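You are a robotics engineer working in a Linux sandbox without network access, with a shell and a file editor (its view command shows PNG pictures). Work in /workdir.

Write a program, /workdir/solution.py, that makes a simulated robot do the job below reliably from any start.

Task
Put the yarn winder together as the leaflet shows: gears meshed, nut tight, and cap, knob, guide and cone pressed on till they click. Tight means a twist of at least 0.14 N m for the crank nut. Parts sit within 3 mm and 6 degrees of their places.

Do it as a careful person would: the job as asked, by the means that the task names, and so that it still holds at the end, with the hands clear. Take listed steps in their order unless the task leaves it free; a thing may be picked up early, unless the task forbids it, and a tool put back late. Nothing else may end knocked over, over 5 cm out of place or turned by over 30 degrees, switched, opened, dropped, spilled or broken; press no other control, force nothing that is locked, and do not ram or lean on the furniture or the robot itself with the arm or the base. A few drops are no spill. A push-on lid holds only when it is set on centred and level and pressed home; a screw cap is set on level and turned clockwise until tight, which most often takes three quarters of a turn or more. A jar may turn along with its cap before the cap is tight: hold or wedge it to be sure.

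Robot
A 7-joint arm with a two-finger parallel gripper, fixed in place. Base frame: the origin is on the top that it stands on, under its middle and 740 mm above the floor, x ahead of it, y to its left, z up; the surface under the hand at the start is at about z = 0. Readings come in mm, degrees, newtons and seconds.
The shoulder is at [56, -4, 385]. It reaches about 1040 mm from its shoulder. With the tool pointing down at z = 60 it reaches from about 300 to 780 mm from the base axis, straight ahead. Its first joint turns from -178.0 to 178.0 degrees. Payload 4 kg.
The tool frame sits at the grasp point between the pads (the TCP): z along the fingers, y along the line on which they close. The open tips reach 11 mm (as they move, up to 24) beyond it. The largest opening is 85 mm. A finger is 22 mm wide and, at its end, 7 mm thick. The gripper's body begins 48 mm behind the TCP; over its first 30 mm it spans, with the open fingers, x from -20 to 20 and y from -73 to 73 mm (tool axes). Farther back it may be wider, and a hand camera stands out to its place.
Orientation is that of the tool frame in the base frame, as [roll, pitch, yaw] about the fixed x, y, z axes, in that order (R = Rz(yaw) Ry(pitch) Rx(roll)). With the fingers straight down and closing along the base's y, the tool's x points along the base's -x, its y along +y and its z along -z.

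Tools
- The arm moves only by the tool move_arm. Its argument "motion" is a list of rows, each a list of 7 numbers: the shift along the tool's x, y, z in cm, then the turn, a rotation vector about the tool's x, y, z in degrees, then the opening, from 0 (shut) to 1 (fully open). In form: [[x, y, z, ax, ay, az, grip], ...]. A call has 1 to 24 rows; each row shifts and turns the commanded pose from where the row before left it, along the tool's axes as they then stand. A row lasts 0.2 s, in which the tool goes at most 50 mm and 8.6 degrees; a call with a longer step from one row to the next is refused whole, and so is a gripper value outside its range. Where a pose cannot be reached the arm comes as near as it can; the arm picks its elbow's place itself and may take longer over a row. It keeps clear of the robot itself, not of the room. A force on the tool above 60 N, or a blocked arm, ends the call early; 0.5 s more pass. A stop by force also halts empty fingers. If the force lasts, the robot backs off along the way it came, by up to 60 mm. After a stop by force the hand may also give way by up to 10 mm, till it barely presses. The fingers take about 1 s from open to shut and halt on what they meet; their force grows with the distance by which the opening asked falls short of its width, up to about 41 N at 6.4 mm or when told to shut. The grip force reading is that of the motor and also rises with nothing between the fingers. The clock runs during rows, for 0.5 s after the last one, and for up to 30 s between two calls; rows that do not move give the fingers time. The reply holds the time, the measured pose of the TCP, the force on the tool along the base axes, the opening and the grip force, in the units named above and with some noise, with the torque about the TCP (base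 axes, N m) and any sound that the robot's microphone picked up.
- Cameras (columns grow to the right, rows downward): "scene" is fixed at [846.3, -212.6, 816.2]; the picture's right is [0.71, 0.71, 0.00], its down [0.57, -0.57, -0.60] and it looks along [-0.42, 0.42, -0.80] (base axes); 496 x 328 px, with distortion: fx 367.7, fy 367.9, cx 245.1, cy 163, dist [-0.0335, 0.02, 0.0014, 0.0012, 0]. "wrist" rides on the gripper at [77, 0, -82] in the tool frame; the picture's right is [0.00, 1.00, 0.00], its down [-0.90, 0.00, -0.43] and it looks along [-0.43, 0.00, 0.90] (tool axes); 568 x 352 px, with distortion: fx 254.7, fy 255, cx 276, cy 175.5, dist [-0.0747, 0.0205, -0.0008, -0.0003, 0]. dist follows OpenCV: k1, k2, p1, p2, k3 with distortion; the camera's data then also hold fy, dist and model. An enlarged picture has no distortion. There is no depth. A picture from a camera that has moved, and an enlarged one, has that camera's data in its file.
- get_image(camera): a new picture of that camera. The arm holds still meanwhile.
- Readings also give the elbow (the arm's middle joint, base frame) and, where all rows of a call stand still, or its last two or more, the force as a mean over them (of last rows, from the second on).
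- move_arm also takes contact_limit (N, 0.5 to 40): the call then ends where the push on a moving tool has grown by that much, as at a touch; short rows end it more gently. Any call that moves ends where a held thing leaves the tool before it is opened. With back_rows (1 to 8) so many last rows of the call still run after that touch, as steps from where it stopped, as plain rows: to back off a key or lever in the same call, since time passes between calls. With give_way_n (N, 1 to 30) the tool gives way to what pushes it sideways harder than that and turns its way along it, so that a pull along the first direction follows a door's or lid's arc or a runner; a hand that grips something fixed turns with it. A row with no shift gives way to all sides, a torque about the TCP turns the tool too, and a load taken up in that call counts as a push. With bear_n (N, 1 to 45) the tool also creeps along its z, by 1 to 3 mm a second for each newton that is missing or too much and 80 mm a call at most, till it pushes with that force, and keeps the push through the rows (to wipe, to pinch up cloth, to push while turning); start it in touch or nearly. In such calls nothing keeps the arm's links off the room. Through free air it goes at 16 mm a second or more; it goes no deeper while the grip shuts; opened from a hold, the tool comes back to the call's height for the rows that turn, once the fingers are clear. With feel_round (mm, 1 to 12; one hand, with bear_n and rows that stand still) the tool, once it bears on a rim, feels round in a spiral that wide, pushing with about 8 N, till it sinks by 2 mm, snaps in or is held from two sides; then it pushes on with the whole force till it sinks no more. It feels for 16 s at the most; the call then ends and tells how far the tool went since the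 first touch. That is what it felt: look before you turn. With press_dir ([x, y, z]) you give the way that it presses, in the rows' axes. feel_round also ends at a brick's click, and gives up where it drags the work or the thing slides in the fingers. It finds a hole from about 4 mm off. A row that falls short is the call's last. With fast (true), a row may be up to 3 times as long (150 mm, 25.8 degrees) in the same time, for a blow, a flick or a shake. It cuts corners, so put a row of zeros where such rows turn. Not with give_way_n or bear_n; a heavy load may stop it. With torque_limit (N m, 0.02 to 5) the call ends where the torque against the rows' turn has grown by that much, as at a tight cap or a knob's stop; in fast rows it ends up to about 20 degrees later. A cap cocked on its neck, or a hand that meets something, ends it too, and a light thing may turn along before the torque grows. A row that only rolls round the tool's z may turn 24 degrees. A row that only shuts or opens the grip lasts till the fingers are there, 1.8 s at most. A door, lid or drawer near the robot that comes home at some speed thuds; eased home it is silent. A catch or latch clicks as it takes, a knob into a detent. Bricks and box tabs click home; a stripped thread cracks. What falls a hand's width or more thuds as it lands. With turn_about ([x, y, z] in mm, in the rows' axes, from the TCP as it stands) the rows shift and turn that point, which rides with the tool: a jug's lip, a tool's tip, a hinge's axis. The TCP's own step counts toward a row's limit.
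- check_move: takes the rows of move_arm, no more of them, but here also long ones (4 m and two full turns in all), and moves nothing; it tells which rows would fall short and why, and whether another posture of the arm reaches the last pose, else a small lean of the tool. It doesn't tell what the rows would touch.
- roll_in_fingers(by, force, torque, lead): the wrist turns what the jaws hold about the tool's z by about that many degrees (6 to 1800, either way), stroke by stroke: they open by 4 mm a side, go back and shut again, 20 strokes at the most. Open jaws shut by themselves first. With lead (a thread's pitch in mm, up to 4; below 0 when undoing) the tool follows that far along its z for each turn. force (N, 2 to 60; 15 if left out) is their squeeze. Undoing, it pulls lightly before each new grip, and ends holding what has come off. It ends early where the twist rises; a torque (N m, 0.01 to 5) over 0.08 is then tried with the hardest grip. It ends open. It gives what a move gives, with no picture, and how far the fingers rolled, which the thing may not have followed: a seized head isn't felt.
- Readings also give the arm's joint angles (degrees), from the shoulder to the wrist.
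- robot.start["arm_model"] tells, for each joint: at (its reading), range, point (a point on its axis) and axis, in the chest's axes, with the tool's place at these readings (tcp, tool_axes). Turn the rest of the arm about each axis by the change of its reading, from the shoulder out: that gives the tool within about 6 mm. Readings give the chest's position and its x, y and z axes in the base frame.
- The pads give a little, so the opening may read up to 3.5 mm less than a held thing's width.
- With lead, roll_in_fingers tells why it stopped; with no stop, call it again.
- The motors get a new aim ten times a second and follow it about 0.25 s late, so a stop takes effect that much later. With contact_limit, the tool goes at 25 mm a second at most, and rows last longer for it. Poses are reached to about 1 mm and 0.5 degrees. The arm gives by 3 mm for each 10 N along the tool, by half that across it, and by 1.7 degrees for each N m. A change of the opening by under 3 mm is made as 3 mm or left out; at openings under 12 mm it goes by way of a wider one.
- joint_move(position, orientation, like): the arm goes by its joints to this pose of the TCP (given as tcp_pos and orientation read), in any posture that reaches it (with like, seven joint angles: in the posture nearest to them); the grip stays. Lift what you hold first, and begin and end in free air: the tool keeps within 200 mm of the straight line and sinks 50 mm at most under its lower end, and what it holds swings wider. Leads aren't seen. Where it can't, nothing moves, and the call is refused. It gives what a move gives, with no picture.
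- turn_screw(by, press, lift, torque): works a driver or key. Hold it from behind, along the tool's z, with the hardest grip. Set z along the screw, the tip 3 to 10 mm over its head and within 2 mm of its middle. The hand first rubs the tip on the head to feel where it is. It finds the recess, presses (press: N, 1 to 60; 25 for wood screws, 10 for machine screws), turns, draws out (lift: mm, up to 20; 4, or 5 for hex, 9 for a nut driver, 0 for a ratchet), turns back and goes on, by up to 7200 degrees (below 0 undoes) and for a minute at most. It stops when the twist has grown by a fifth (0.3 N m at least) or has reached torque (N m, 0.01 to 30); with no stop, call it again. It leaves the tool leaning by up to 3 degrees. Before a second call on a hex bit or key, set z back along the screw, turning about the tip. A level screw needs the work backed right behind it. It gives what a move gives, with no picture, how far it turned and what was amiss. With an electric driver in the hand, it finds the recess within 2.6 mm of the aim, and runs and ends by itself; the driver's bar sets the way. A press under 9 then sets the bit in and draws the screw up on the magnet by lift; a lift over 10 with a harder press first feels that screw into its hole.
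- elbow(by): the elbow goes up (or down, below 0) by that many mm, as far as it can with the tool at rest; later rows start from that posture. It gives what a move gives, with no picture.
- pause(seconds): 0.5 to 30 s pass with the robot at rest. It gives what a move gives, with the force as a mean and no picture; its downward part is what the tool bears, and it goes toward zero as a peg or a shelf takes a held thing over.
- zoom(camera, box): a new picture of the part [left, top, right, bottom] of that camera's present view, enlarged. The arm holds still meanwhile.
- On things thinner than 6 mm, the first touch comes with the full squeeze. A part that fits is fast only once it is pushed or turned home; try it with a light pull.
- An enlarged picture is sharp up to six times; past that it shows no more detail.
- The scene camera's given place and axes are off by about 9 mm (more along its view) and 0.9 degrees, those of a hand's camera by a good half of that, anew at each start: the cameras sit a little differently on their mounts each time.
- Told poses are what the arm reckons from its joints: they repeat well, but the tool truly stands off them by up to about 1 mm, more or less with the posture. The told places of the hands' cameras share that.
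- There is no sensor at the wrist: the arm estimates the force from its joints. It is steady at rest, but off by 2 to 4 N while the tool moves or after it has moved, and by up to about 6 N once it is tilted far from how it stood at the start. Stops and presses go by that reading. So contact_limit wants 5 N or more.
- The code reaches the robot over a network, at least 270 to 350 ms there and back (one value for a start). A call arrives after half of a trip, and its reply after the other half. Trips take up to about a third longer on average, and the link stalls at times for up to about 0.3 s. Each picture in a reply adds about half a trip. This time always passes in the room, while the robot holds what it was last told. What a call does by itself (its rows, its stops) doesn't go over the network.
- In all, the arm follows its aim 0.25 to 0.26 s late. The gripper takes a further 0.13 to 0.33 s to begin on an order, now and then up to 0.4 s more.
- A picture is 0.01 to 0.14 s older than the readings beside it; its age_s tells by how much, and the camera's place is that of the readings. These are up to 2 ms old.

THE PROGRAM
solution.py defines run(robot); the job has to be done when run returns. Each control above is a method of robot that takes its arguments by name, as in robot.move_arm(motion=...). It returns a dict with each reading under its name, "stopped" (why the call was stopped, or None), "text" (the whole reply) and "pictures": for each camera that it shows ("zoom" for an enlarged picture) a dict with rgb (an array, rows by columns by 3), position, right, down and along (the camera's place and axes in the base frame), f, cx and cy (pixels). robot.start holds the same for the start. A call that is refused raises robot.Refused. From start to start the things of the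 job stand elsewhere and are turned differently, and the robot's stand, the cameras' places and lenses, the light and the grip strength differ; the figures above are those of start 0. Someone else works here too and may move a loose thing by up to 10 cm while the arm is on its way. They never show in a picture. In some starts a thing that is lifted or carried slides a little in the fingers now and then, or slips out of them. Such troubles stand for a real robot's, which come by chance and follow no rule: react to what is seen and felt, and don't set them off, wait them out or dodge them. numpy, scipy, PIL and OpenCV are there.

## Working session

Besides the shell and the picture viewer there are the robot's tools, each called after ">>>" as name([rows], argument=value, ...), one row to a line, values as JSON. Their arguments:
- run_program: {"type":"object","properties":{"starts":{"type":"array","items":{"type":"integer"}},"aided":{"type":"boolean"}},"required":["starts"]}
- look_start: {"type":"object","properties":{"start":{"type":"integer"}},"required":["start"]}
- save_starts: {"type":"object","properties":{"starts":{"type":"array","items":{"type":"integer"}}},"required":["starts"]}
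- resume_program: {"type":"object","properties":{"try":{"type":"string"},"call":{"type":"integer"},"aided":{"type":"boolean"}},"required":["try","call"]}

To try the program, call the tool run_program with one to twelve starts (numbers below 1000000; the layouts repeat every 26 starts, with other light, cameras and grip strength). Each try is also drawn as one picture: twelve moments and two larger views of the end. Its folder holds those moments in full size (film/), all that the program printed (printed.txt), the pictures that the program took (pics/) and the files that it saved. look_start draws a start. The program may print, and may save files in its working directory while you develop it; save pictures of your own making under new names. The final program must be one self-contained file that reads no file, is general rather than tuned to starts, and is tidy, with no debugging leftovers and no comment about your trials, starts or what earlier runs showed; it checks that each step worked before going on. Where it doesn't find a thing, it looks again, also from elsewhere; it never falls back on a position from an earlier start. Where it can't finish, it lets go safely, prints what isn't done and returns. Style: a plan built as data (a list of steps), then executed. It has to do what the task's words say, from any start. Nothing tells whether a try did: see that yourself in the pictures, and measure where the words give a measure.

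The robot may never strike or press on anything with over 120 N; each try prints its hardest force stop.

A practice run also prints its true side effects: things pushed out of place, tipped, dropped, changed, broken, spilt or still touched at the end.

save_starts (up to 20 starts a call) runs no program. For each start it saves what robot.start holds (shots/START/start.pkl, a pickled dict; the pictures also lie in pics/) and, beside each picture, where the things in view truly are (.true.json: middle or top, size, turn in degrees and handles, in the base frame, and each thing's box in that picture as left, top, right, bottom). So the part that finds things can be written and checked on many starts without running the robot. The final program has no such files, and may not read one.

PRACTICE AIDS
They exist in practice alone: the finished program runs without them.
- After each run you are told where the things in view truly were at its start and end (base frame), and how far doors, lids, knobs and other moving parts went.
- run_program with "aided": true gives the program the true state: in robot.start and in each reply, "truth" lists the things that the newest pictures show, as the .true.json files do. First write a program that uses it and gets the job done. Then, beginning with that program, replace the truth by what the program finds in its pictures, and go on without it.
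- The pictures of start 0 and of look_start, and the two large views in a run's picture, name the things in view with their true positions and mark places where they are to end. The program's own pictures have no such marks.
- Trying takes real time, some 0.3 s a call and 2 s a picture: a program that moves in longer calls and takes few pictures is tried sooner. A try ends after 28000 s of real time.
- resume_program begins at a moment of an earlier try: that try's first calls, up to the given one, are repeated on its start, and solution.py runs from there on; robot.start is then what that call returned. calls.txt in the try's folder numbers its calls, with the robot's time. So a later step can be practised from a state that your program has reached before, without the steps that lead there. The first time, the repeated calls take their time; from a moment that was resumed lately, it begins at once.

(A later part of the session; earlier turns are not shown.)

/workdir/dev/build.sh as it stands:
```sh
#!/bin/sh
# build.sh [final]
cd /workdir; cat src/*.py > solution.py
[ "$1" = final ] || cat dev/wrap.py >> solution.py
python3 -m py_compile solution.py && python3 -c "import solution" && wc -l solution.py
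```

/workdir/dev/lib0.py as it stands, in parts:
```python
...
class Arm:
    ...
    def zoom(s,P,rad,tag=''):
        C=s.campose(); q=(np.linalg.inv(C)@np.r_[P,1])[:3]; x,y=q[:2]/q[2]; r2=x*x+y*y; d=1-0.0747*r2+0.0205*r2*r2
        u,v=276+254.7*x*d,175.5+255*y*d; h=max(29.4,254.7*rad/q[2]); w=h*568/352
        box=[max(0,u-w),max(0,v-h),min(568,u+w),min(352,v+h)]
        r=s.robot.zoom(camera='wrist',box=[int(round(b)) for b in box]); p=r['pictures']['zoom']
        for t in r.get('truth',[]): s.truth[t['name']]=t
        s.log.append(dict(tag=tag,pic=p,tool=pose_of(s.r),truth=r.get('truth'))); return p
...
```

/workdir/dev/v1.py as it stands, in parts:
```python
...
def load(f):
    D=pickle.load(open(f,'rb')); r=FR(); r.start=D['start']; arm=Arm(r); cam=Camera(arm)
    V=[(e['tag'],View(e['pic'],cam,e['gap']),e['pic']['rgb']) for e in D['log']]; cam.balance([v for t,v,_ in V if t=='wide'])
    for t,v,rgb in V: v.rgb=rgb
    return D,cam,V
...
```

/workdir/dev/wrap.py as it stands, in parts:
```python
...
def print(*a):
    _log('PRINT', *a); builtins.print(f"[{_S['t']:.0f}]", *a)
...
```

>>> run_program(starts=[1,5,8,17,18,19,20,22,24,78,80,82], aided=true)

```text
start 1: the program ran to its end; ended at 774 s after 309 calls; force stops 0; side effects: none; picture: runs/024_start1/film.png
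truly, at the start (base frame, mm): small gear middle [408.0, 135.0, 27.0], turned -89.0 degrees; idler gear middle [320.0, 216.0, 12.0], turned -25.0 degrees; crank gear middle [504.0, 344.0, 13.0], turned 101.0 degrees; crank nut middle [911.0, 195.0, 8.0], turned -126.0 degrees; crank knob middle [776.0, -31.0, 9.0], turned 85.0 degrees; yarn guide middle [801.0, 264.0, 69.0], turned -6.0 degrees; winding cone middle [604.0, 126.0, 38.0], turned -49.0 degrees; peg block middle [752.0, 269.0, 17.0], turned -6.0 degrees; leaflet middle [480.0, 507.0, 133.0], turned 0.0 degrees
truly, at the end (base frame, mm): small gear middle [480.0, 245.0, 45.0], turned -77.0 degrees; idler gear middle [525.0, 244.0, 30.0], turned -43.0 degrees; crank gear middle [593.0, 245.0, 31.0], turned -30.0 degrees; crank nut middle [593.0, 245.0, 50.0], turned -135.0 degrees; axle cap middle [525.0, 245.0, 51.0], turned 68.0 degrees; crank knob middle [617.0, 231.0, 48.0], turned -55.0 degrees; yarn guide middle [405.0, 245.0, 82.0], turned -4.0 degrees; winding cone middle [484.0, 242.0, 114.0], turned 144.0 degrees; peg block middle [752.0, 269.0, 17.0], turned -6.0 degrees; leaflet middle [480.0, 507.0, 133.0], turned 0.0 degrees
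END 774

start 5: the program ran to its end; ended at 812 s after 319 calls; force stops 0; side effects: none; picture: runs/024_start5/film.png
truly, at the start (base frame, mm): small gear middle [457.0, 320.0, 27.0], turned -136.0 degrees; idler gear middle [248.0, 339.0, 12.0], turned 75.0 degrees; crank gear middle [151.0, 233.0, 13.0], turned 107.0 degrees; crank nut middle [765.0, 231.0, 8.0], turned -62.0 degrees; axle cap middle [481.0, 96.0, 8.0], turned 77.0 degrees; crank knob middle [458.0, 144.0, 9.0], turned 72.0 degrees; yarn guide middle [759.0, 348.0, 69.0], turned 2.0 degrees; winding cone middle [532.0, 98.0, 39.0], turned 15.0 degrees; leaflet middle [470.0, 524.0, 133.0], turned 0.0 degrees; flower painting middle [-35.0, 355.0, 60.0], turned 0.0 degrees
truly, at the end (base frame, mm): small gear middle [430.0, 245.0, 45.0], turned -142.0 degrees; idler gear middle [475.0, 245.0, 30.0], turned -13.0 degrees; crank gear middle [543.0, 245.0, 31.0], turned -41.0 degrees; crank nut middle [543.0, 245.0, 50.0], turned -12.0 degrees; axle cap middle [475.0, 245.0, 51.0], turned 166.0 degrees; crank knob middle [564.0, 227.0, 48.0], turned -58.0 degrees; yarn guide middle [355.0, 245.0, 82.0], turned 0.0 degrees; winding cone middle [427.0, 250.0, 115.0], turned -59.0 degrees; leaflet middle [470.0, 524.0, 133.0], turned 0.0 degrees; peg block middle [709.0, 346.0, 17.0], turned 2.0 degrees
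[162] mesh the idler gear: the fingers did not close on the idler gear
END 811

start 8: the program ran to its end; ended at 786 s after 308 calls; force stops 0; side effects: none; picture: runs/024_start8/film.png
truly, at the start (base frame, mm): small gear middle [50.0, 366.0, 27.0], turned 60.0 degrees; idler gear middle [323.0, 391.0, 12.0], turned -165.0 degrees; crank gear middle [341.0, 180.0, 13.0], turned -115.0 degrees; crank nut middle [630.0, 189.0, 8.0], turned -4.0 degrees; axle cap middle [461.0, 199.0, 8.0], turned 122.0 degrees; crank knob middle [797.0, 136.0, 9.0], turned 87.0 degrees; yarn guide middle [711.0, 326.0, 69.0], turned -18.0 degrees; winding cone middle [509.0, 307.0, 40.0], turned -55.0 degrees
truly, at the end (base frame, mm): small gear middle [330.0, 295.0, 45.0], turned 46.0 degrees; idler gear middle [375.0, 295.0, 30.0], turned -168.0 degrees; crank gear middle [443.0, 295.0, 31.0], turned -35.0 degrees; crank nut middle [443.0, 295.0, 50.0], turned 29.0 degrees; axle cap middle [376.0, 295.0, 51.0], turned 137.0 degrees; crank knob middle [466.0, 279.0, 48.0], turned -41.0 degrees; yarn guide middle [255.0, 295.0, 82.0], turned 0.0 degrees; winding cone middle [334.0, 297.0, 114.0], turned -147.0 degrees; leaflet middle [347.0, 557.0, 133.0], turned 3.0 degrees; peg block middle [663.0, 341.0, 17.0], turned -18.0 degrees
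END 786

start 17: the program ran to its end; ended at 735 s after 290 calls; force stops 0; side effects: none; picture: runs/024_start17/film.png
truly, at the start (base frame, mm): small gear middle [557.0, 43.0, 27.0], turned 92.0 degrees; idler gear middle [277.0, -85.0, 12.0], turned 78.0 degrees; crank gear middle [413.0, -164.0, 13.0], turned 33.0 degrees; crank nut middle [625.0, -82.0, 8.0], turned -32.0 degrees; axle cap middle [623.0, -305.0, 8.0], turned 102.0 degrees; crank knob middle [601.0, -147.0, 9.0], turned -51.0 degrees; yarn guide middle [766.0, -247.0, 69.0], turned -29.0 degrees; winding cone middle [467.0, -200.0, 39.0], turned 105.0 degrees
truly, at the end (base frame, mm): small gear middle [442.0, -24.0, 45.0], turned 75.0 degrees; idler gear middle [474.0, -57.0, 30.0], turned 146.0 degrees; crank gear middle [522.0, -105.0, 31.0], turned -35.0 degrees; crank nut middle [522.0, -105.0, 50.0], turned -29.0 degrees; axle cap middle [474.0, -57.0, 51.0], turned 87.0 degrees; crank knob middle [545.0, -121.0, 48.0], turned 41.0 degrees; yarn guide middle [389.0, 29.0, 82.0], turned -49.0 degrees; winding cone middle [439.0, -28.0, 114.0], turned 43.0 degrees; leaflet middle [667.0, 144.0, 133.0], turned -45.0 degrees; peg block middle [722.0, -223.0, 17.0], turned -29.0 degrees
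END 735

start 18: the program ran to its end; ended at 773 s after 295 calls; force stops 0; side effects: none; picture: runs/024_start18/film.png
truly, at the start (base frame, mm): small gear middle [228.0, 308.0, 27.0], turned 111.0 degrees; idler gear middle [464.0, 187.0, 12.0], turned 64.0 degrees; crank gear middle [353.0, 162.0, 13.0], turned 108.0 degrees; crank nut middle [681.0, 145.0, 8.0], turned -178.0 degrees; axle cap middle [589.0, 142.0, 8.0], turned -176.0 degrees; crank knob middle [514.0, 61.0, 9.0], turned -99.0 degrees; yarn guide middle [811.0, 359.0, 69.0], turned 10.0 degrees; winding cone middle [653.0, 270.0, 41.0], turned 54.0 degrees
truly, at the end (base frame, mm): small gear middle [480.0, 295.0, 45.0], turned 72.0 degrees; idler gear middle [525.0, 295.0, 30.0], turned 41.0 degrees; crank gear middle [593.0, 295.0, 31.0], turned -32.0 degrees; crank nut middle [593.0, 295.0, 50.0], turned -161.0 degrees; axle cap middle [525.0, 295.0, 51.0], turned -145.0 degrees; crank knob middle [617.0, 280.0, 48.0], turned -65.0 degrees; yarn guide middle [405.0, 295.0, 82.0], turned -2.0 degrees; winding cone middle [485.0, 295.0, 114.0], turned 176.0 degrees; leaflet middle [594.0, 537.0, 133.0], turned 0.0 degrees; peg block middle [762.0, 349.0, 17.0], turned 9.0 degrees
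END 773

start 19: the program ran to its end; ended at 795 s after 327 calls; force stops 0; side effects: none; picture: runs/024_start19/film.png
truly, at the start (base frame, mm): small gear middle [353.0, 305.0, 27.0], turned -100.0 degrees; crank gear middle [435.0, 58.0, 13.0], turned -113.0 degrees; crank nut middle [590.0, 75.0, 8.0], turned -180.0 degrees; axle cap middle [575.0, 332.0, 8.0], turned -163.0 degrees; crank knob middle [484.0, 168.0, 9.0], turned 173.0 degrees; yarn guide middle [872.0, 310.0, 69.0], turned -2.0 degrees; winding cone middle [771.0, 190.0, 33.0], turned -138.0 degrees; leaflet middle [519.0, 516.0, 133.0], turned -2.0 degrees; flower painting middle [15.0, 355.0, 60.0], turned 0.0 degrees; slotted block middle [15.0, 355.0, 10.0], turned 0.0 degrees
truly, at the end (base frame, mm): small gear middle [480.0, 245.0, 45.0], turned -132.0 degrees; idler gear middle [525.0, 245.0, 30.0], turned -123.0 degrees; crank gear middle [593.0, 245.0, 31.0], turned -42.0 degrees; crank nut middle [593.0, 245.0, 50.0], turned -161.0 degrees; axle cap middle [525.0, 245.0, 51.0], turned -163.0 degrees; crank knob middle [614.0, 226.0, 48.0], turned 119.0 degrees; yarn guide middle [405.0, 245.0, 82.0], turned 0.0 degrees; winding cone middle [482.0, 249.0, 114.0], turned -122.0 degrees; leaflet middle [519.0, 516.0, 133.0], turned -2.0 degrees; peg block middle [822.0, 311.0, 17.0], turned -2.0 degrees
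[641] press in the guide: the yarn guide does not click
END 795

start 20: the program ran to its end; ended at 748 s after 299 calls; force stops 0; side effects: none; picture: runs/024_start20/film.png
truly, at the start (base frame, mm): small gear middle [333.0, 225.0, 27.0], turned -32.0 degrees; idler gear middle [395.0, 358.0, 12.0], turned -113.0 degrees; crank gear middle [189.0, 195.0, 13.0], turned 43.0 degrees; crank nut middle [868.0, 66.0, 8.0], turned -40.0 degrees; axle cap middle [727.0, 26.0, 8.0], turned -171.0 degrees; crank knob middle [436.0, 121.0, 9.0], turned -167.0 degrees; yarn guide middle [847.0, 261.0, 69.0], turned -1.0 degrees; winding cone middle [582.0, 343.0, 38.0], turned 165.0 degrees; leaflet middle [520.0, 523.0, 133.0], turned 0.0 degrees; flower painting middle [15.0, 355.0, 60.0], turned 0.0 degrees; peg stand middle [45.0, 235.0, 13.0], turned 0.0 degrees; slotted block middle [15.0, 355.0, 10.0], turned 0.0 degrees
truly, at the end (base frame, mm): small gear middle [480.0, 244.0, 45.0], turned 5.0 degrees; idler gear middle [525.0, 244.0, 30.0], turned -128.0 degrees; crank gear middle [593.0, 245.0, 31.0], turned -28.0 degrees; crank nut middle [593.0, 245.0, 50.0], turned -52.0 degrees; axle cap middle [525.0, 245.0, 51.0], turned -169.0 degrees; crank knob middle [618.0, 232.0, 48.0], turned -49.0 degrees; yarn guide middle [405.0, 245.0, 82.0], turned -3.0 degrees; winding cone middle [482.0, 248.0, 114.0], turned -119.0 degrees; leaflet middle [520.0, 523.0, 133.0], turned 0.0 degrees; peg block middle [798.0, 262.0, 17.0], turned -1.0 degrees
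END 748

start 22: the program ran to its end; ended at 740 s after 291 calls; force stops 0; side effects: none; picture: runs/024_start22/film.png
truly, at the start (base frame, mm): small gear middle [449.0, 222.0, 27.0], turned -70.0 degrees; idler gear middle [164.0, 317.0, 12.0], turned 100.0 degrees; crank gear middle [294.0, 173.0, 13.0], turned -175.0 degrees; crank nut middle [375.0, 176.0, 8.0], turned 81.0 degrees; axle cap middle [667.0, 50.0, 8.0], turned -83.0 degrees; crank knob middle [424.0, 129.0, 9.0], turned -63.0 degrees; yarn guide middle [799.0, 362.0, 69.0], turned 5.0 degrees; winding cone middle [530.0, 345.0, 41.0], turned -133.0 degrees; leaflet middle [496.0, 551.0, 133.0], turned 0.0 degrees; peg block middle [750.0, 358.0, 17.0], turned 5.0 degrees
truly, at the end (base frame, mm): small gear middle [430.0, 295.0, 45.0], turned -42.0 degrees; idler gear middle [475.0, 295.0, 30.0], turned 103.0 degrees; crank gear middle [543.0, 295.0, 31.0], turned -42.0 degrees; crank nut middle [543.0, 295.0, 50.0], turned 54.0 degrees; axle cap middle [476.0, 295.0, 51.0], turned -22.0 degrees; crank knob middle [564.0, 276.0, 48.0], turned -62.0 degrees; yarn guide middle [355.0, 295.0, 82.0], turned -2.0 degrees; winding cone middle [433.0, 298.0, 114.0], turned -135.0 degrees; leaflet middle [496.0, 551.0, 133.0], turned 0.0 degrees; peg block middle [750.0, 358.0, 17.0], turned 5.0 degrees
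[158] put on the small gear: the small gear is not where it was seen
END 740

start 24: the program ran to its end; ended at 934 s after 361 calls; force stops 0; side effects: none; picture: runs/024_start24/film.png
truly, at the start (base frame, mm): small gear middle [451.0, -127.0, 27.0], turned 161.0 degrees; idler gear middle [252.0, -106.0, 12.0], turned -122.0 degrees; crank gear middle [146.0, -229.0, 13.0], turned 27.0 degrees; crank nut middle [375.0, -646.0, 8.0], turned -25.0 degrees; axle cap middle [219.0, -349.0, 8.0], turned 170.0 degrees; crank knob middle [317.0, -818.0, 9.0], turned 143.0 degrees; yarn guide middle [221.0, -634.0, 69.0], turned -121.0 degrees; winding cone middle [244.0, -452.0, 34.0], turned 69.0 degrees; peg block middle [246.0, -591.0, 17.0], turned -121.0 degrees; leaflet middle [555.0, -503.0, 133.0], turned -85.0 degrees
truly, at the end (base frame, mm): small gear middle [295.0, -330.0, 45.0], turned 63.0 degrees; idler gear middle [295.0, -375.0, 30.0], turned -113.0 degrees; crank gear middle [295.0, -443.0, 31.0], turned -146.0 degrees; crank nut middle [295.0, -443.0, 50.0], turned -67.0 degrees; axle cap middle [295.0, -375.0, 51.0], turned 171.0 degrees; crank knob middle [272.0, -459.0, 48.0], turned 83.0 degrees; yarn guide middle [296.0, -255.0, 82.0], turned -92.0 degrees; winding cone middle [295.0, -334.0, 114.0], turned 88.0 degrees; leaflet middle [555.0, -503.0, 133.0], turned -85.0 degrees; peg block middle [246.0, -591.0, 17.0], turned -121.0 degrees
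[710] press on the knob: the crank knob slipped out of the fingers
END 934

start 78: the program ran to its end; ended at 774 s after 285 calls; force stops 0; side effects: none; picture: runs/024_start78/film.png
truly, at the start (base frame, mm): small gear middle [486.0, 365.0, 27.0], turned -62.0 degrees; idler gear middle [64.0, 281.0, 12.0], turned 165.0 degrees; crank gear middle [397.0, 100.0, 13.0], turned 139.0 degrees; crank nut middle [421.0, 364.0, 8.0], turned 151.0 degrees; axle cap middle [726.0, 174.0, 8.0], turned 143.0 degrees; crank knob middle [547.0, 130.0, 9.0], turned -142.0 degrees; yarn guide middle [722.0, 291.0, 69.0], turned 2.0 degrees; winding cone middle [532.0, 351.0, 39.0], turned 17.0 degrees; leaflet middle [406.0, 510.0, 133.0], turned 2.0 degrees
truly, at the end (base frame, mm): small gear middle [380.0, 245.0, 45.0], turned -3.0 degrees; idler gear middle [425.0, 245.0, 30.0], turned 90.0 degrees; crank gear middle [493.0, 245.0, 31.0], turned -43.0 degrees; crank nut middle [493.0, 245.0, 50.0], turned 155.0 degrees; axle cap middle [425.0, 245.0, 51.0], turned 166.0 degrees; crank knob middle [514.0, 226.0, 48.0], turned -60.0 degrees; yarn guide middle [305.0, 245.0, 82.0], turned -2.0 degrees; winding cone middle [378.0, 248.0, 114.0], turned -55.0 degrees; leaflet middle [406.0, 510.0, 133.0], turned 2.0 degrees; peg block middle [673.0, 289.0, 17.0], turned 2.0 degrees
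[501] press on the cap: the fingers did not close on the axle cap
END 773

start 80: the program ran to its end; ended at 723 s after 285 calls; force stops 0; side effects: none; picture: runs/024_start80/film.png
truly, at the start (base frame, mm): small gear middle [363.0, 397.0, 27.0], turned -113.0 degrees; idler gear middle [272.0, 315.0, 12.0], turned 7.0 degrees; crank gear middle [417.0, 155.0, 13.0], turned -2.0 degrees; crank nut middle [579.0, 426.0, 8.0], turned -56.0 degrees; axle cap middle [530.0, 215.0, 8.0], turned 129.0 degrees; crank knob middle [648.0, 414.0, 9.0], turned 29.0 degrees; yarn guide middle [851.0, 259.0, 69.0], turned 27.0 degrees; winding cone middle [602.0, 369.0, 30.0], turned 106.0 degrees
truly, at the end (base frame, mm): small gear middle [480.0, 295.0, 45.0], turned -112.0 degrees; idler gear middle [526.0, 295.0, 30.0], turned 13.0 degrees; crank gear middle [593.0, 295.0, 31.0], turned -38.0 degrees; crank nut middle [593.0, 295.0, 50.0], turned -82.0 degrees; axle cap middle [526.0, 295.0, 51.0], turned 138.0 degrees; crank knob middle [615.0, 278.0, 48.0], turned 111.0 degrees; yarn guide middle [405.0, 295.0, 82.0], turned 11.0 degrees; winding cone middle [484.0, 296.0, 114.0], turned -167.0 degrees; peg block middle [807.0, 236.0, 17.0], turned 27.0 degrees; leaflet middle [520.0, 573.0, 133.0], turned 0.0 degrees
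END 723

start 82: the program ran to its end; ended at 864 s after 337 calls; force stops 0; side effects: none; picture: runs/024_start82/film.png
truly, at the start (base frame, mm): small gear middle [328.0, 352.0, 27.0], turned -141.0 degrees; idler gear middle [508.0, 107.0, 12.0], turned 141.0 degrees; crank gear middle [328.0, 108.0, 13.0], turned -84.0 degrees; crank nut middle [525.0, 348.0, 8.0], turned 96.0 degrees; axle cap middle [579.0, 175.0, 8.0], turned 44.0 degrees; crank knob middle [566.0, 400.0, 9.0], turned -115.0 degrees; yarn guide middle [924.0, 370.0, 69.0], turned 3.0 degrees; winding cone middle [697.0, 110.0, 39.0], turned 92.0 degrees; leaflet middle [577.0, 555.0, 133.0], turned -1.0 degrees
truly, at the end (base frame, mm): small gear middle [530.0, 295.0, 45.0], turned -145.0 degrees; idler gear middle [576.0, 295.0, 30.0], turned 152.0 degrees; crank gear middle [643.0, 294.0, 31.0], turned -45.0 degrees; crank nut middle [643.0, 295.0, 50.0], turned 71.0 degrees; axle cap middle [576.0, 295.0, 51.0], turned 60.0 degrees; crank knob middle [663.0, 275.0, 48.0], turned 123.0 degrees; yarn guide middle [455.0, 295.0, 82.0], turned -1.0 degrees; winding cone middle [531.0, 299.0, 114.0], turned -105.0 degrees; leaflet middle [577.0, 555.0, 133.0], turned -1.0 degrees
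[209] mesh the idler gear: the idler gear is not where it was seen
END 864
```

```bash
cd /workdir && cat > dev/chk.py <<'EOF'
import sys,glob,pickle,re,numpy as np
for f in sorted(glob.glob(f'runs/{sys.argv[1]}_*/log.pkl')):
    D=pickle.load(open(f,'rb')); C=[c for c in D['calls'] if not isinstance(c[2],str)]
    heard=[(round(c[2].get('time_s',0)),l[6:].strip()) for c in C for l in c[2]['text'].split('\n') if l.startswith('heard')]
    odd=[l for c in C for l in c[2]['text'].split('\n') if re.search('hardest|trunk|crack|out of reach',l)]
    tw=[c[2]['torque'][2] for c in C if c[0]=='roll_in_fingers']; twt=[l for c in C if c[0]=='roll_in_fingers' for l in c[2]['text'].split('\n') if 'twist' in l]
    F=max(np.linalg.norm(c[2]['force']) for c in C if 'force' in c[2])
    print(f.split('/')[1],heard,'rolls',len(tw),len(twt),'Fmax',round(F),'refused',len(D['calls'])-len(C),'feel',sum('feel_round' in c[1] for c in C),odd[:3])
EOF
python3 dev/chk.py 024; awk '/===== press in the guide/,/===== press on the cone/' runs/024_start19/log.txt | cut -c1-190
```

```text
024_start1 [(551, 'snap'), (635, 'snap'), (691, 'snap'), (760, 'snap')] rolls 3 1 Fmax 22 refused 0 feel 0 []
024_start17 [(511, 'snap'), (608, 'snap'), (664, 'snap'), (718, 'snap')] rolls 3 1 Fmax 21 refused 0 feel 0 []
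024_start18 [(559, 'snap'), (624, 'snap'), (678, 'snap'), (753, 'snap')] rolls 3 1 Fmax 23 refused 0 feel 0 []
024_start19 [(465, 'snap'), (567, 'snap'), (708, 'snap'), (780, 'snap')] rolls 3 1 Fmax 22 refused 0 feel 0 []
024_start20 [(513, 'snap'), (612, 'snap'), (663, 'snap'), (732, 'snap')] rolls 3 1 Fmax 21 refused 0 feel 0 []
024_start22 [(542, 'snap'), (600, 'snap'), (662, 'snap'), (724, 'snap')] rolls 3 1 Fmax 21 refused 0 feel 0 []
024_start24 [(653, 'snap'), (710, 'thud'), (794, 'snap'), (848, 'snap'), (916, 'snap')] rolls 3 1 Fmax 25 refused 0 feel 0 []
024_start5 [(572, 'snap'), (668, 'snap'), (726, 'snap'), (794, 'snap')] rolls 3 1 Fmax 23 refused 0 feel 0 []
024_start78 [(551, 'snap'), (623, 'snap'), (679, 'snap'), (757, 'snap')] rolls 3 1 Fmax 18 refused 1 feel 0 []
024_start8 [(510, 'snap'), (606, 'snap'), (682, 'snap'), (769, 'snap')] rolls 3 1 Fmax 25 refused 3 feel 1 []
024_start80 [(503, 'snap'), (569, 'snap'), (626, 'snap'), (703, 'snap')] rolls 3 1 Fmax 21 refused 0 feel 1 []
024_start82 [(565, 'snap'), (727, 'snap'), (776, 'snap'), (841, 'snap')] rolls 3 1 Fmax 22 refused 0 feel 2 []
[ 573.5 #220] ===== press in the guide cpu 38
[ 573.5 #220] inspect yarn guide
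[ 573.5 #220] look for yarn guide [873.6 309.4  69.5] 230.0
[ 575.2 #221]     move_ 3  [628.9 157.8 133.7] tilt 63 F [-0.9  3.2  1.3] g 26.4  
[ 578.5 #222]     joint 0  [591.9 320.9 147.9] tilt 15 F [-1.1  0.8 -1.7] g 26.4 [ 26  63   1  51 -14  75 -50] 
[ 581.0 #223]     joint 0  [683.2 306.3 114.5] tilt 16 F [-2.2  3.  -0.1] g 26.4 [ 34  70   2  41  16  70 -70] 
[ 583.5 #224]     joint 0  [777.9 364.8 155.8] tilt 45 F [-1.4  1.6 -0.6] g 26.4 [ 42  78   2  30  46  64 -90] 
[ 585.4 #225]     move_ 2  [777.5 364.6 156.4] tilt 45 F [-0.6  0.9 -1.7] g 0.0  
[ 585.4 #226] recognise yarn guide [873.6 309.4  69.5] s=0.54 sup=47 at [873.9 308.5  69.5] tilt 0.6 err [ 1.9 -1.5  0.5] ttilt 0
[ 585.4 #227] TAKE yarn guide cost -1 width 16 tilts 55 54 to [405.4 244.5  16.7] hold [-13.2   0.   50.2]
[ 590.6 #228]     joint 0  [680.5 267.1 119.6] tilt 20 F [-0.2  4.   0.5] g 0.0 [ 32  62   2  60  22  53 -58] 
[ 593.3 #229]     joint 0  [538.8 198.  131.2] tilt 0 F [-1.   2.9 -1.8] g 0.0 [ 23  47   0  91   0  42 -26] 
[ 596.3 #230]     joint 0  [717.6 367.2 109.4] tilt 37 F [-1.4  4.4  2.1] g 0.0 [ 28  60   0  80 -41   5  15] 
[ 599.1 #231]     joint 0  [816.2 312.5  86. ] tilt 55 F [-0.3  2.1  2.9] g 0.0 [ 33  73   1  68 -75 -30  48] 
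[ 600.9 #232]     move_ 2  [816.1 312.6  85.9] tilt 55 F [-0.3  2.1  3. ] g 24.8  
[ 600.9 #233] measure yarn guide s=0.64 sup=63 at [874.5 309.2  69.4] tilt 1.0 err [ 2.5 -0.8  0.4] ttilt 0 moved [0.65, 0.67, -0.04] [ 0.2 -0.4  0. ]
[ 602.7 #234]     move_ 2  [828.7 312.1  76.1] tilt 55 F [-0.6  1.9  1.4] g 24.8  
[ 605.1 #235]     move_ 8 {'contact_limit': 9} [861.3 309.8  53.6] tilt 55 F [-2.1  2.5  0.6] g 24.8  
[ 606.7 #236]     move_ 1  [861.  309.9  53.5] tilt 55 F [-2.1  2.3  0.7] g 16.0  
[ 608.3 #237]     move_ 3  [861.2 309.6  77.6] tilt 55 F [-1.   3.4 -0.6] g 16.0  
[ 609.6 #238]     move_ 2  [861.7 309.7 102.9] tilt 55 F [-0.3  1.6  1.2] g 16.0  
[ 612.1 #239]     joint 0  [678.7 353.  106.6] tilt 52 F [1.  1.3 2.1] g 16.0 [ 45  64   0  88 -75 -38  37] 
[ 614.4 #240]     joint 0  [512.6 334.  151.4] tilt 54 F [0.6 0.2 0.7] g 16.0 [ 59  52   1 117 -66 -49  12] 
[ 617.2 #241]     joint 0  [391.6 244.5 105.9] tilt 54 F [0.5 3.  0.6] g 16.0 [ 72  62   1 139 -59 -62 -23] 
[ 618.4 #242]     move_ 2  [391.7 244.5 101. ] tilt 54 F [-0.2  3.9  2.7] g 16.0  
[ 619.6 #243]     move_ 2  [391.5 244.4  92.4] tilt 54 F [-0.7  1.2  3.8] g 16.0  
[ 622.1 #244]     move_ 12 {'contact_limit': 8} [393.4 245.   80.2] tilt 55 F [2.3 3.2 0.7] g 16.0  ['stopped in row 8: the force on the tool changed by as much as was asked; the commanded p
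[ 622.1 #244] threaded 13.8 off [2.2 0.8]
[ 623.9 #245]     move_ 5  [393.6 244.7  79.3] tilt 54 F [1.6 4.  1.9] g 16.0  
[ 625.6 #246]     move_ 4  [394.3 245.2  75.5] tilt 54 F [-0.9  2.2  2.8] g 16.0  
[ 627.2 #247]     move_ 4  [394.5 245.1  73.4] tilt 54 F [-2.2  1.1  4. ] g 16.0  
[ 628.9 #248]     move_ 4  [394.7 245.1  71.4] tilt 54 F [-5.   1.9  4.6] g 16.0  
[ 630.5 #249]     move_ 4  [394.5 245.1  69.7] tilt 54 F [-1.9 -0.6  3.3] g 16.0  
[ 632.1 #250]     move_ 4  [394.4 245.1  67.5] tilt 54 F [-4.3  1.3  3.8] g 16.0  
[ 633.7 #251]     move_ 4  [394.4 245.1  67. ] tilt 54 F [-4.8  1.   7. ] g 16.0  
[ 635.4 #252]     move_ 4  [394.5 245.1  66.8] tilt 54 F [-5.9  0.6 11.4] g 16.0  
[ 637.1 #253]     move_ 4  [394.4 245.1  66.7] tilt 54 F [-6.8  0.3 15.8] g 16.0  
[ 638.7 #254]     move_ 4  [394.2 245.1  66.5] tilt 55 F [-5.2  0.6 19.5] g 16.0  
[ 640.6 #255]     move_ 5  [395.  244.5  93.4] tilt 54 F [ 0.6  1.5 -1.7] g 16.0  
[ 640.6 #255] PRINT press in the guide: the yarn guide does not click
[ 642.1 #256]     move_ 2  [395.  244.7 103.9] tilt 54 F [ 0.8  2.1 -2.1] g 16.0  
[ 645.1 #257]     joint 0  [517.8 333.2 148.8] tilt 54 F [-3.6  0.8 -0.2] g 16.0 [ 58  52   1 117 -64 -48  11] 
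[ 647.4 #258]     joint 0  [683.  349.9 105.8] tilt 53 F [0.4 1.3 2.6] g 16.0 [ 45  64   2  88 -74 -37  36] 
[ 649.9 #259]     joint 0  [861.  309.6 101.9] tilt 55 F [-1.2  1.3  0.1] g 16.0 [ 31  75   0  57 -86 -28  64] 
[ 651.1 #260]     move_ 2  [860.8 309.8  76.9] tilt 55 F [ 0.3  1.8 -0.1] g 16.0  
[ 652.4 #261]     move_ 2  [860.9 309.8  69.1] tilt 55 F [2.  0.8 1.5] g 16.0  
[ 655.1 #262]     move_ 11 {'contact_limit': 6} [861.4 310.3  53.7] tilt 55 F [-0.2  2.5  3.2] g 16.0  ['stopped in row 10: the force on the tool changed by as much as was asked; the command
[ 655.1 #262] let go at [875.9 309.6   4.1] in base [349.9  65.7   4.1]
[ 656.5 #263]     move_ 3  [860.5 310.3  53.7] tilt 55 F [0.2 2.1 2.1] g 16.0  
[ 658.1 #264]     move_ 1  [860.4 310.3  53.6] tilt 55 F [0.3 2.2 1.6] g 25.6  
[ 660.3 #265]     move_ 7  [815.4 312.9  85.7] tilt 55 F [-1.7  1.3 -1.1] g 25.6  
[ 660.3 #265] inspect yarn guide
[ 660.3 #265] look for yarn guide [874.1 309.5  69.6] 230.0
[ 662.4 #266]     joint 0  [759.6 289.1 105.7] tilt 55 F [ 2.5  0.5 -0.6] g 25.6 [ 36  66   2  84 -62 -33  31] 
[ 665.4 #267]     joint 0  [812.9 272.7  87.2] tilt 40 F [-1.4  2.1 -1.2] g 25.6 [ 18  67  -1  70 -51   5  57] 
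[ 668.4 #268]     joint 0  [819.4 212.6 156. ] tilt 45 F [-1.1  1.9 -0.6] g 25.6 [  1  67  -2  56 -55  45  96] 
[ 670.2 #269]     move_ 2  [819.2 212.9 155.6] tilt 45 F [-1.   2.  -0.7] g 0.0  
[ 670.2 #270] recognise yarn guide [874.1 309.5  69.6] s=0.46 sup=36 at [872.5 311.1  69.5] tilt 0.8 err [1.5 1.1 0.5] ttilt 0
[ 670.2 #271] TAKE yarn guide cost 15 width 16 tilts 54 54 to [405.4 244.5  16.7] hold [-13.2   0.   50.2]
[ 675.7 #272]     joint 0  [812.4 275.1  86.4] tilt 40 F [-0.8  3.1  1.2] g 0.0 [ 18  67   0  70 -58   6  63] 
[ 678.6 #273]     joint 0  [759.9 287.1 105.3] tilt 55 F [ 1.4  1.8 -0.4] g 0.0 [ 36  66   3  84 -61 -33  30] 
[ 680.3 #274]     joint 0  [814.4 313.1  85.5] tilt 54 F [-1.6  1.2 -0.6] g 0.0 [ 33  72   1  69 -70 -28  45] 
[ 682.2 #275]     move_ 2  [814.7 313.   85.8] tilt 54 F [-1.4  1.6 -0.9] g 24.8  
[ 682.2 #276] measure yarn guide s=0.66 sup=65 at [873.2 309.5  69.4] tilt 1.7 err [ 2.2 -0.5  0.4] ttilt 0 moved [0.69, -1.53, -0.07] [-0.7 -1.3 -0.1]
[ 684.0 #277]     move_ 2  [827.3 311.1  76.5] tilt 55 F [0.  1.4 0.1] g 24.8  
[ 686.4 #278]     move_ 8 {'contact_limit': 9} [860.7 310.2  53.8] tilt 55 F [-2.8  0.7 -1.1] g 24.8  
[ 688.0 #279]     move_ 1  [860.5 310.3  53.7] tilt 55 F [-2.9  0.1 -1.2] g 16.0  
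[ 689.6 #280]     move_ 4  [860.4 309.9  77.8] tilt 55 F [0.8 1.5 0.4] g 16.0  
[ 690.9 #281]     move_ 2  [860.5 310.1 103.3] tilt 55 F [-0.7  2.   1.5] g 16.0  
[ 693.4 #282]     joint 0  [682.3 350.4 106.4] tilt 53 F [-0.5  1.8  0.1] g 16.0 [ 45  64   2  88 -73 -36  34] 
[ 695.7 #283]     joint 0  [518.4 333.  149.1] tilt 54 F [0.6 0.4 0.6] g 16.0 [ 58  52   1 117 -64 -48  11] 
[ 698.4 #284]     joint 0  [392.  245.  106.3] tilt 54 F [0.2 1.9 0.2] g 16.0 [ 72  62   1 139 -59 -62 -23] 
[ 699.6 #285]     move_ 2  [392.4 244.9 101.2] tilt 54 F [-0.4  2.1  2. ] g 16.0  
[ 700.9 #286]     move_ 2  [392.3 245.1  93.1] tilt 54 F [1.4 0.8 1.5] g 16.0  
[ 704.2 #287]     move_ 12 {'contact_limit': 8} [393.7 245.2  66.8] tilt 54 F [3.1 3.1 7.6] g 16.0  
[ 704.2 #287] threaded 0.1 off [1.8 0.3]
[ 705.9 #288]     move_ 4  [393.9 245.3  66.7] tilt 54 F [-0.7  2.7 14.3] g 16.0  
[ 707.5 #289]     move_ 4  [394.4 245.   65.8] tilt 54 F [-0.9  2.4 16.8] g 16.0  ['heard: snap']
[ 707.5 #289] let go at [407.8 244.7  15.7] in base [-118.     0.2   15.7]
[ 709.4 #290]     move_ 5  [394.4 245.   65.8] tilt 54 F [4.3 2.1 8.6] g 16.0  
[ 711.3 #291]     move_ 1  [394.3 244.9  65.7] tilt 54 F [1.4 3.3 1.3] g 25.2  
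[ 713.3 #292]     move_ 6  [348.2 245.4  95.7] tilt 54 F [ 0.1  2.  -0.1] g 25.2  
[ 713.3 #292] ===== press on the cone cpu 43
```

```bash
cd /workdir && cat > /tmp/q.py <<'EOF'
import pickle,glob,numpy as np
for f in sorted(glob.glob('runs/024_*/log.pkl')):
    D=pickle.load(open(f,'rb')); C=[c for c in D['calls'] if not isinstance(c[2],str)]
    R=[(i+1,c) for i,c in enumerate(C) if c[0]=='roll_in_fingers']
    print(f[5:16],[(i,[l for l in c[2]['text'].split('\n') if 'roll' in l or 'turned' in l][0][:200]) for i,c in R][-1], [round(c[2]['tcp_pos'][2],1) for i,c in R])
print(R[-1][1][2]['text']); print(R[0][1][2]['text'])
EOF
python3 /tmp/q.py; cat dev/resume.py
```

```text
024_start1/ (152, 'fingers rolled: 425.0') [78.0, 76.1, 76.1]
024_start17 (161, 'fingers rolled: 398.0') [77.5, 76.3, 75.6]
024_start18 (178, 'fingers rolled: 424.0') [78.4, 76.8, 76.2]
024_start19 (149, 'fingers rolled: 415.0') [76.3, 74.0, 72.7]
024_start20 (171, 'fingers rolled: 415.0') [76.9, 75.2, 75.0]
024_start22 (179, 'fingers rolled: 425.0') [77.2, 75.5, 74.8]
024_start24 (218, 'fingers rolled: 399.0') [77.1, 75.5, 75.0]
024_start5/ (187, 'fingers rolled: 425.0') [76.3, 73.5, 73.0]
024_start78 (151, 'fingers rolled: 424.0') [77.0, 75.4, 76.0]
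024_start8/ (172, 'fingers rolled: 399.0') [75.8, 73.8, 73.2]
024_start80 (165, 'fingers rolled: 425.0') [77.5, 74.4, 73.2]
024_start82 (188, 'fingers rolled: 450.0') [77.0, 75.1, 74.2]
time_s: 528.3
tcp_pos: [644.5, 295.3, 74.2]
orientation: [178.8, 0.5, -2.5]
force: [-2.1, -0.7, -1.0]
mean force: [-1.94, -0.66, -0.91]
torque: [-0.24, -0.44, -0.12]
finger_gap: 38.2
grip_force: 0.0
joint angles: [28.0, 67.8, 2.4, 52.7, -1.6, 60.5, -28.7]
elbow: [407.1, 178.1, 543.0]
chest position: [-0.0, 0.0, 384.7]
chest axes: [[1.0, 0.0, 0.0], [0.0, 1.0, 0.0], [0.0, 0.0, 1.0]]
fingers rolled: 450.0
strokes: 5
stopped: the twist at the wrist rose to the torque asked for
time_s: 408.7
tcp_pos: [642.9, 295.9, 77.0]
orientation: [179.0, -0.8, -60.6]
force: [0.5, -1.1, -0.3]
mean force: [0.74, -1.74, -0.17]
torque: [0.15, -0.03, 0.02]
finger_gap: 39.4
grip_force: 0.0
joint angles: [34.6, 68.1, 19.4, 53.6, -19.5, 62.0, -77.9]
elbow: [385.1, 217.1, 540.2]
chest position: [-0.0, 0.0, 384.7]
chest axes: [[1.0, 0.0, 0.0], [0.0, 1.0, 0.0], [0.0, 0.0, 1.0]]
fingers rolled: 900.0
strokes: 6
# resume.py TRY 'title part' ['stop title part'] : builds solution.py that resumes there; prints the call number
import sys,pickle,zlib,base64,os
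os.system('dev/build.sh')
s=open('solution.py').read()
if sys.argv[1]!='-':
    D=pickle.load(open(f'runs/{sys.argv[1]}/log.pkl','rb')); C=[c for c in D['ckpt'] if sys.argv[2] in c['title']][0]
    s=s.replace('_RESUME = None','_RESUME = '+repr(base64.b64encode(zlib.compress(pickle.dumps(C))).decode())); print(C['title'],'call',C['call'])
if len(sys.argv)>3: s=s.replace('_STOP = None',f'_STOP = {sys.argv[3]!r}')
open('solution.py','w').write(s)
```

```bash
cd /workdir && cat > solution.py <<'EOF'
import numpy as np
def run(robot):
    r=robot.move_arm(motion=[[0,0,0,0,0,0,0]]*3); print('shut',r['finger_gap'],r['torque'],r['orientation'])
    r=robot.move_arm(motion=[[0,0,0,0,0,0,0]]*3); t0=r['torque'][2]; y0=r['orientation'][2]
    for d in [1.5]*12+[-1.5]*30:
        r=robot.move_arm(motion=[[0,0,0,0,0,d,0],[0,0,0,0,0,0,0],[0,0,0,0,0,0,0]])
        print(d,round((r['orientation'][2]-y0+180)%360-180,1),round(r['torque'][2]-t0,3),[t['yaw'] if 'yaw' in t else t.get('turn') for t in r.get('truth',[]) if 'nut' in t['name']],[l for l in r['text'].split('\n') if 'heard' in l])
EOF
```

```text
(no output)
```

>>> resume_program(try="runs/024_start19", call=149, aided=true)

```text
start 19: the program ran to its end; ended at 497 s after 44 calls; force stops 0; side effects: winder nut is still touched; picture: runs/025_start19/film.png
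truly, at the start (base frame, mm): small gear middle [353.0, 305.0, 27.0], turned -100.0 degrees; crank gear middle [435.0, 58.0, 13.0], turned -113.0 degrees; crank nut middle [590.0, 75.0, 8.0], turned -180.0 degrees; axle cap middle [575.0, 332.0, 8.0], turned -163.0 degrees; crank knob middle [484.0, 168.0, 9.0], turned 173.0 degrees; yarn guide middle [872.0, 310.0, 69.0], turned -2.0 degrees; winding cone middle [771.0, 190.0, 33.0], turned -138.0 degrees; leaflet middle [519.0, 516.0, 133.0], turned -2.0 degrees; flower painting middle [15.0, 355.0, 60.0], turned 0.0 degrees; slotted block middle [15.0, 355.0, 10.0], turned 0.0 degrees
truly, at the end (base frame, mm): small gear middle [480.0, 245.0, 45.0], turned -133.0 degrees; idler gear middle [525.0, 245.0, 30.0], turned -120.0 degrees; crank gear middle [593.0, 245.0, 31.0], turned -45.0 degrees; crank nut middle [593.0, 245.0, 50.0], turned -134.0 degrees; axle cap middle [575.0, 332.0, 8.0], turned -163.0 degrees; crank knob middle [484.0, 168.0, 9.0], turned 173.0 degrees; yarn guide middle [872.0, 310.0, 69.0], turned -2.0 degrees; winding cone middle [771.0, 190.0, 33.0], turned -138.0 degrees; peg block middle [822.0, 311.0, 17.0], turned -2.0 degrees; leaflet middle [519.0, 516.0, 133.0], turned -2.0 degrees
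shut 25.2 [-0.09, 0.03, 0.1] [178.3, 0.1, 4.8]
1.5 -1.2 0.2 [-162.0] []
1.5 -2.9 0.21 [-163.0] []
1.5 -4.1 0.3 [-164.0] []
1.5 -5.8 0.25 [-165.0] []
1.5 -7.0 0.42 [-166.0] []
1.5 -8.5 0.37 [-166.0] []
1.5 -9.9 0.43 [-166.0] []
1.5 -11.4 0.47 [-166.0] []
1.5 -12.9 0.36 [-166.0] []
1.5 -14.5 0.38 [-166.0] []
1.5 -16.2 0.42 [-166.0] []
1.5 -17.3 0.46 [-165.0] []
-1.5 -16.8 0.02 [-165.0] []
-1.5 -15.6 -0.04 [-165.0] []
-1.5 -13.8 -0.01 [-165.0] []
-1.5 -12.4 -0.04 [-165.0] []
-1.5 -10.9 -0.06 [-165.0] []
-1.5 -9.4 0.0 [-165.0] []
-1.5 -7.7 -0.14 [-165.0] []
-1.5 -6.3 -0.1 [-165.0] []
-1.5 -5.1 -0.2 [-165.0] []
-1.5 -3.5 -0.3 [-164.0] []
-1.5 -2.3 -0.32 [-163.0] []
-1.5 -0.6 -0.23 [-161.0] []
-1.5 1.0 -0.27 [-160.0] []
-1.5 2.6 -0.18 [-159.0] []
-1.5 3.9 -0.16 [-158.0] []
-1.5 5.5 -0.17 [-156.0] []
-1.5 6.9 -0.12 [-155.0] []
-1.5 8.5 -0.11 [-154.0] []
-1.5 10.2 -0.12 [-152.0] []
-1.5 11.5 -0.13 [-151.0] []
-1.5 13.1 -0.13 [-149.0] []
-1.5 14.4 -0.11 [-148.0] []
-1.5 16.2 -0.2 [-146.0] []
-1.5 17.6 -0.16 [-145.0] []
-1.5 19.0 -0.09 [-143.0] []
-1.5 20.6 -0.13 [-142.0] []
-1.5 22.0 -0.15 [-140.0] []
-1.5 23.7 -0.1 [-138.0] []
-1.5 25.2 -0.07 [-137.0] []
-1.5 27.0 -0.11 [-134.0] []
```

```bash
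cd /workdir && cat > solution.py <<'EOF'
import numpy as np
def run(robot):
    g=robot.start['finger_gap']/85
    def steps(ds,g,rep=3):
        out=[]
        for d in ds:
            r=robot.move_arm(motion=[[0,0,0,0,0,d,g],[0,0,0,0,0,0,g]])
            T=[r['torque'][2]]+[robot.pause(seconds=0.5)['torque'][2] for _ in range(rep-1)]
            a=[t.get('yaw',t.get('turn')) for t in r.get('truth',[]) if 'nut' in t['name']]
            out.append(f"{a[0] if a else None}:{np.mean(T):.2f}~{np.std(T):.2f}")
        print(ds[0],' '.join(out), 'grip',r['grip_force'])
    steps([2]*6,g); steps([-2]*6,g)
    robot.move_arm(motion=[[0,0,0,0,0,0,0]]*3)
    steps([0],0)
    steps([-1.5]*8+[-5]*6,0)
    steps([5]*5+[1.5]*22,0)
    robot.move_arm(motion=[[0,0,0,0,0,0,g]]*3); steps([0],g)
EOF
```

```text
(no output)
```

>>> resume_program(try="runs/024_start19", call=149, aided=true)

```text
start 19: the program ran to its end; ended at 653 s after 167 calls; force stops 0; side effects: none; picture: runs/026_start19/film.png
truly, at the start (base frame, mm): small gear middle [353.0, 305.0, 27.0], turned -100.0 degrees; crank gear middle [435.0, 58.0, 13.0], turned -113.0 degrees; crank nut middle [590.0, 75.0, 8.0], turned -180.0 degrees; axle cap middle [575.0, 332.0, 8.0], turned -163.0 degrees; crank knob middle [484.0, 168.0, 9.0], turned 173.0 degrees; yarn guide middle [872.0, 310.0, 69.0], turned -2.0 degrees; winding cone middle [771.0, 190.0, 33.0], turned -138.0 degrees; leaflet middle [519.0, 516.0, 133.0], turned -2.0 degrees; flower painting middle [15.0, 355.0, 60.0], turned 0.0 degrees; slotted block middle [15.0, 355.0, 10.0], turned 0.0 degrees
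truly, at the end (base frame, mm): small gear middle [480.0, 245.0, 45.0], turned -133.0 degrees; idler gear middle [525.0, 245.0, 30.0], turned -120.0 degrees; crank gear middle [593.0, 245.0, 31.0], turned -45.0 degrees; crank nut middle [593.0, 245.0, 50.0], turned -165.0 degrees; axle cap middle [575.0, 332.0, 8.0], turned -163.0 degrees; crank knob middle [484.0, 168.0, 9.0], turned 173.0 degrees; yarn guide middle [872.0, 310.0, 69.0], turned -2.0 degrees; winding cone middle [771.0, 190.0, 33.0], turned -138.0 degrees; peg block middle [822.0, 311.0, 17.0], turned -2.0 degrees; leaflet middle [519.0, 516.0, 133.0], turned -2.0 degrees
2 -161.0:0.14~0.00 -161.0:0.14~0.00 -161.0:0.05~0.00 -161.0:0.11~0.00 -161.0:0.13~0.00 -161.0:0.10~0.00 grip 0.0
-2 -161.0:0.01~0.00 -161.0:0.00~0.00 -161.0:0.07~0.00 -161.0:0.12~0.01 -161.0:0.04~0.00 -161.0:0.13~0.00 grip 0.0
0 -161.0:0.14~0.00 grip 37.2
-1.5 -160.0:-0.04~0.01 -159.0:0.02~0.03 -158.0:-0.06~0.04 -157.0:-0.00~0.01 -156.0:0.05~0.00 -155.0:0.02~0.00 -153.0:0.02~0.00 -151.0:-0.02~0.00 -146.0:0.05~0.00 -141.0:0.14~0.01 -136.0:0.08~0.00 -130.0:0.08~0.00 -125.0:0.07~0.00 -120.0:0.13~0.00 grip 36.8
5 -125.0:0.23~0.00 -130.0:0.20~0.00 -135.0:0.12~0.01 -140.0:0.18~0.00 -144.0:0.08~0.00 -146.0:0.19~0.00 -147.0:0.08~0.01 -148.0:0.11~0.01 -150.0:0.13~0.00 -151.0:0.25~0.01 -152.0:0.28~0.02 -153.0:0.25~0.00 -155.0:0.17~0.00 -156.0:0.24~0.00 -157.0:0.25~0.04 -159.0:0.30~0.00 -160.0:0.24~0.00 -161.0:0.24~0.01 -162.0:0.28~0.05 -164.0:0.26~0.01 -165.0:0.31~0.00 -166.0:0.28~0.06 -166.0:0.44~0.09 -166.0:0.45~0.02 -166.0:0.49~0.01 -166.0:0.41~0.04 -166.0:0.39~0.05 grip 36.8
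0 -165.0:0.15~0.00 grip 0.0
```

```bash
cd /workdir && cat > /tmp/q.py <<'EOF'
import pickle,glob,numpy as np
for f in sorted(glob.glob('runs/02[34]_*/log.pkl')):
    D=pickle.load(open(f,'rb')); C=[c for c in D['calls'] if not isinstance(c[2],str)]
    R=[i+1 for i,c in enumerate(C) if c[0]=='roll_in_fingers']
    print(f[5:16],R[-1],np.percentile([c[2]['grip_force'] for c in C if 'grip_force' in c[2]],90).round(),end=' | ')
EOF
python3 /tmp/q.py; cat > solution.py <<'EOF'
import numpy as np
def run(robot):
    def nut():
        r=robot.zoom(camera='wrist',box=[0,0,568,352])
        return [t.get('yaw',t.get('turn')) for t in r.get('truth',[]) if 'nut' in t['name']]
    print(nut())
    for tq in (0.28,0.28,0.4):
        r=robot.roll_in_fingers(by=30,force=30,torque=tq,lead=1)
        print(tq,r['time_s'],r['text'].split('\n')[12:],nut())
EOF
```

```text
023_start11 151 36.0 | 023_start12 168 36.0 | 023_start14 184 37.0 | 023_start15 173 39.0 | 023_start16 173 44.0 | 023_start21 163 42.0 | 023_start25 150 35.0 | 023_start3/ 141 28.0 | 023_start6/ 155 32.0 | 023_start7/ 172 38.0 | 023_start8/ 173 40.0 | 023_start9/ 178 30.0 | 024_start1/ 152 37.0 | 024_start17 161 45.0 | 024_start18 178 41.0 | 024_start19 149 37.0 | 024_start20 171 37.0 | 024_start22 179 43.0 | 024_start24 218 29.0 | 024_start5/ 187 34.0 | 024_start78 151 36.0 | 024_start8/ 172 40.0 | 024_start80 165 36.0 | 024_start82 188 38.0 | 
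```

>>> resume_program(try="runs/024_start19", call=149, aided=true)

```text
start 19: the program ran to its end; ended at 467 s after 7 calls; force stops 0; side effects: none; picture: runs/027_start19/film.png
truly, at the start (base frame, mm): small gear middle [353.0, 305.0, 27.0], turned -100.0 degrees; crank gear middle [435.0, 58.0, 13.0], turned -113.0 degrees; crank nut middle [590.0, 75.0, 8.0], turned -180.0 degrees; axle cap middle [575.0, 332.0, 8.0], turned -163.0 degrees; crank knob middle [484.0, 168.0, 9.0], turned 173.0 degrees; yarn guide middle [872.0, 310.0, 69.0], turned -2.0 degrees; winding cone middle [771.0, 190.0, 33.0], turned -138.0 degrees; leaflet middle [519.0, 516.0, 133.0], turned -2.0 degrees; flower painting middle [15.0, 355.0, 60.0], turned 0.0 degrees; slotted block middle [15.0, 355.0, 10.0], turned 0.0 degrees
truly, at the end (base frame, mm): small gear middle [480.0, 245.0, 45.0], turned -133.0 degrees; idler gear middle [525.0, 245.0, 30.0], turned -120.0 degrees; crank gear middle [593.0, 245.0, 31.0], turned -45.0 degrees; crank nut middle [593.0, 245.0, 50.0], turned -165.0 degrees; axle cap middle [575.0, 332.0, 8.0], turned -163.0 degrees; crank knob middle [484.0, 168.0, 9.0], turned 173.0 degrees; yarn guide middle [872.0, 310.0, 69.0], turned -2.0 degrees; winding cone middle [771.0, 190.0, 33.0], turned -138.0 degrees; peg block middle [822.0, 311.0, 17.0], turned -2.0 degrees; leaflet middle [519.0, 516.0, 133.0], turned -2.0 degrees
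[-161.0]
0.28 445.5 ['fingers rolled: 2.0', 'strokes: 2', 'stopped: the twist at the wrist rose to the torque asked for'] [-165.0]
0.28 459.0 ['fingers rolled: 1.0', 'strokes: 2', 'stopped: the twist at the wrist rose to the torque asked for'] [-165.0]
0.4 466.1 ['fingers rolled: 30.0', 'strokes: 1'] [-165.0]
```

>>> resume_program(try="runs/023_start3", call=141, aided=true)

```text
start 3: the program ran to its end; ended at 459 s after 7 calls; force stops 0; side effects: none; picture: runs/028_start3/film.png
truly, at the start (base frame, mm): small gear middle [300.0, 251.0, 27.0], turned -61.0 degrees; idler gear middle [440.0, 403.0, 12.0], turned -48.0 degrees; crank gear middle [191.0, 330.0, 13.0], turned 50.0 degrees; crank nut middle [516.0, 411.0, 8.0], turned -163.0 degrees; axle cap middle [606.0, 400.0, 8.0], turned -10.0 degrees; crank knob middle [832.0, 263.0, 9.0], turned 136.0 degrees; yarn guide middle [808.0, 353.0, 69.0], turned -6.0 degrees; winding cone middle [618.0, 223.0, 30.0], turned -43.0 degrees; leaflet middle [470.0, 574.0, 133.0], turned 0.0 degrees
truly, at the end (base frame, mm): small gear middle [430.0, 295.0, 45.0], turned -44.0 degrees; idler gear middle [475.0, 295.0, 30.0], turned -49.0 degrees; crank gear middle [543.0, 295.0, 31.0], turned -37.0 degrees; crank nut middle [543.0, 295.0, 50.0], turned -178.0 degrees; axle cap middle [606.0, 400.0, 8.0], turned -10.0 degrees; winding cone middle [618.0, 223.0, 30.0], turned -43.0 degrees; peg block middle [759.0, 358.0, 17.0], turned -6.0 degrees; leaflet middle [470.0, 574.0, 133.0], turned 0.0 degrees
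[-173.0]
0.28 438.2 ['fingers rolled: 2.0', 'strokes: 2', 'stopped: the twist at the wrist rose to the torque asked for'] [-177.0]
0.28 451.6 ['fingers rolled: 1.0', 'strokes: 2', 'stopped: the twist at the wrist rose to the torque asked for'] [-177.0]
0.4 458.8 ['fingers rolled: 30.0', 'strokes: 1'] [-178.0]
```

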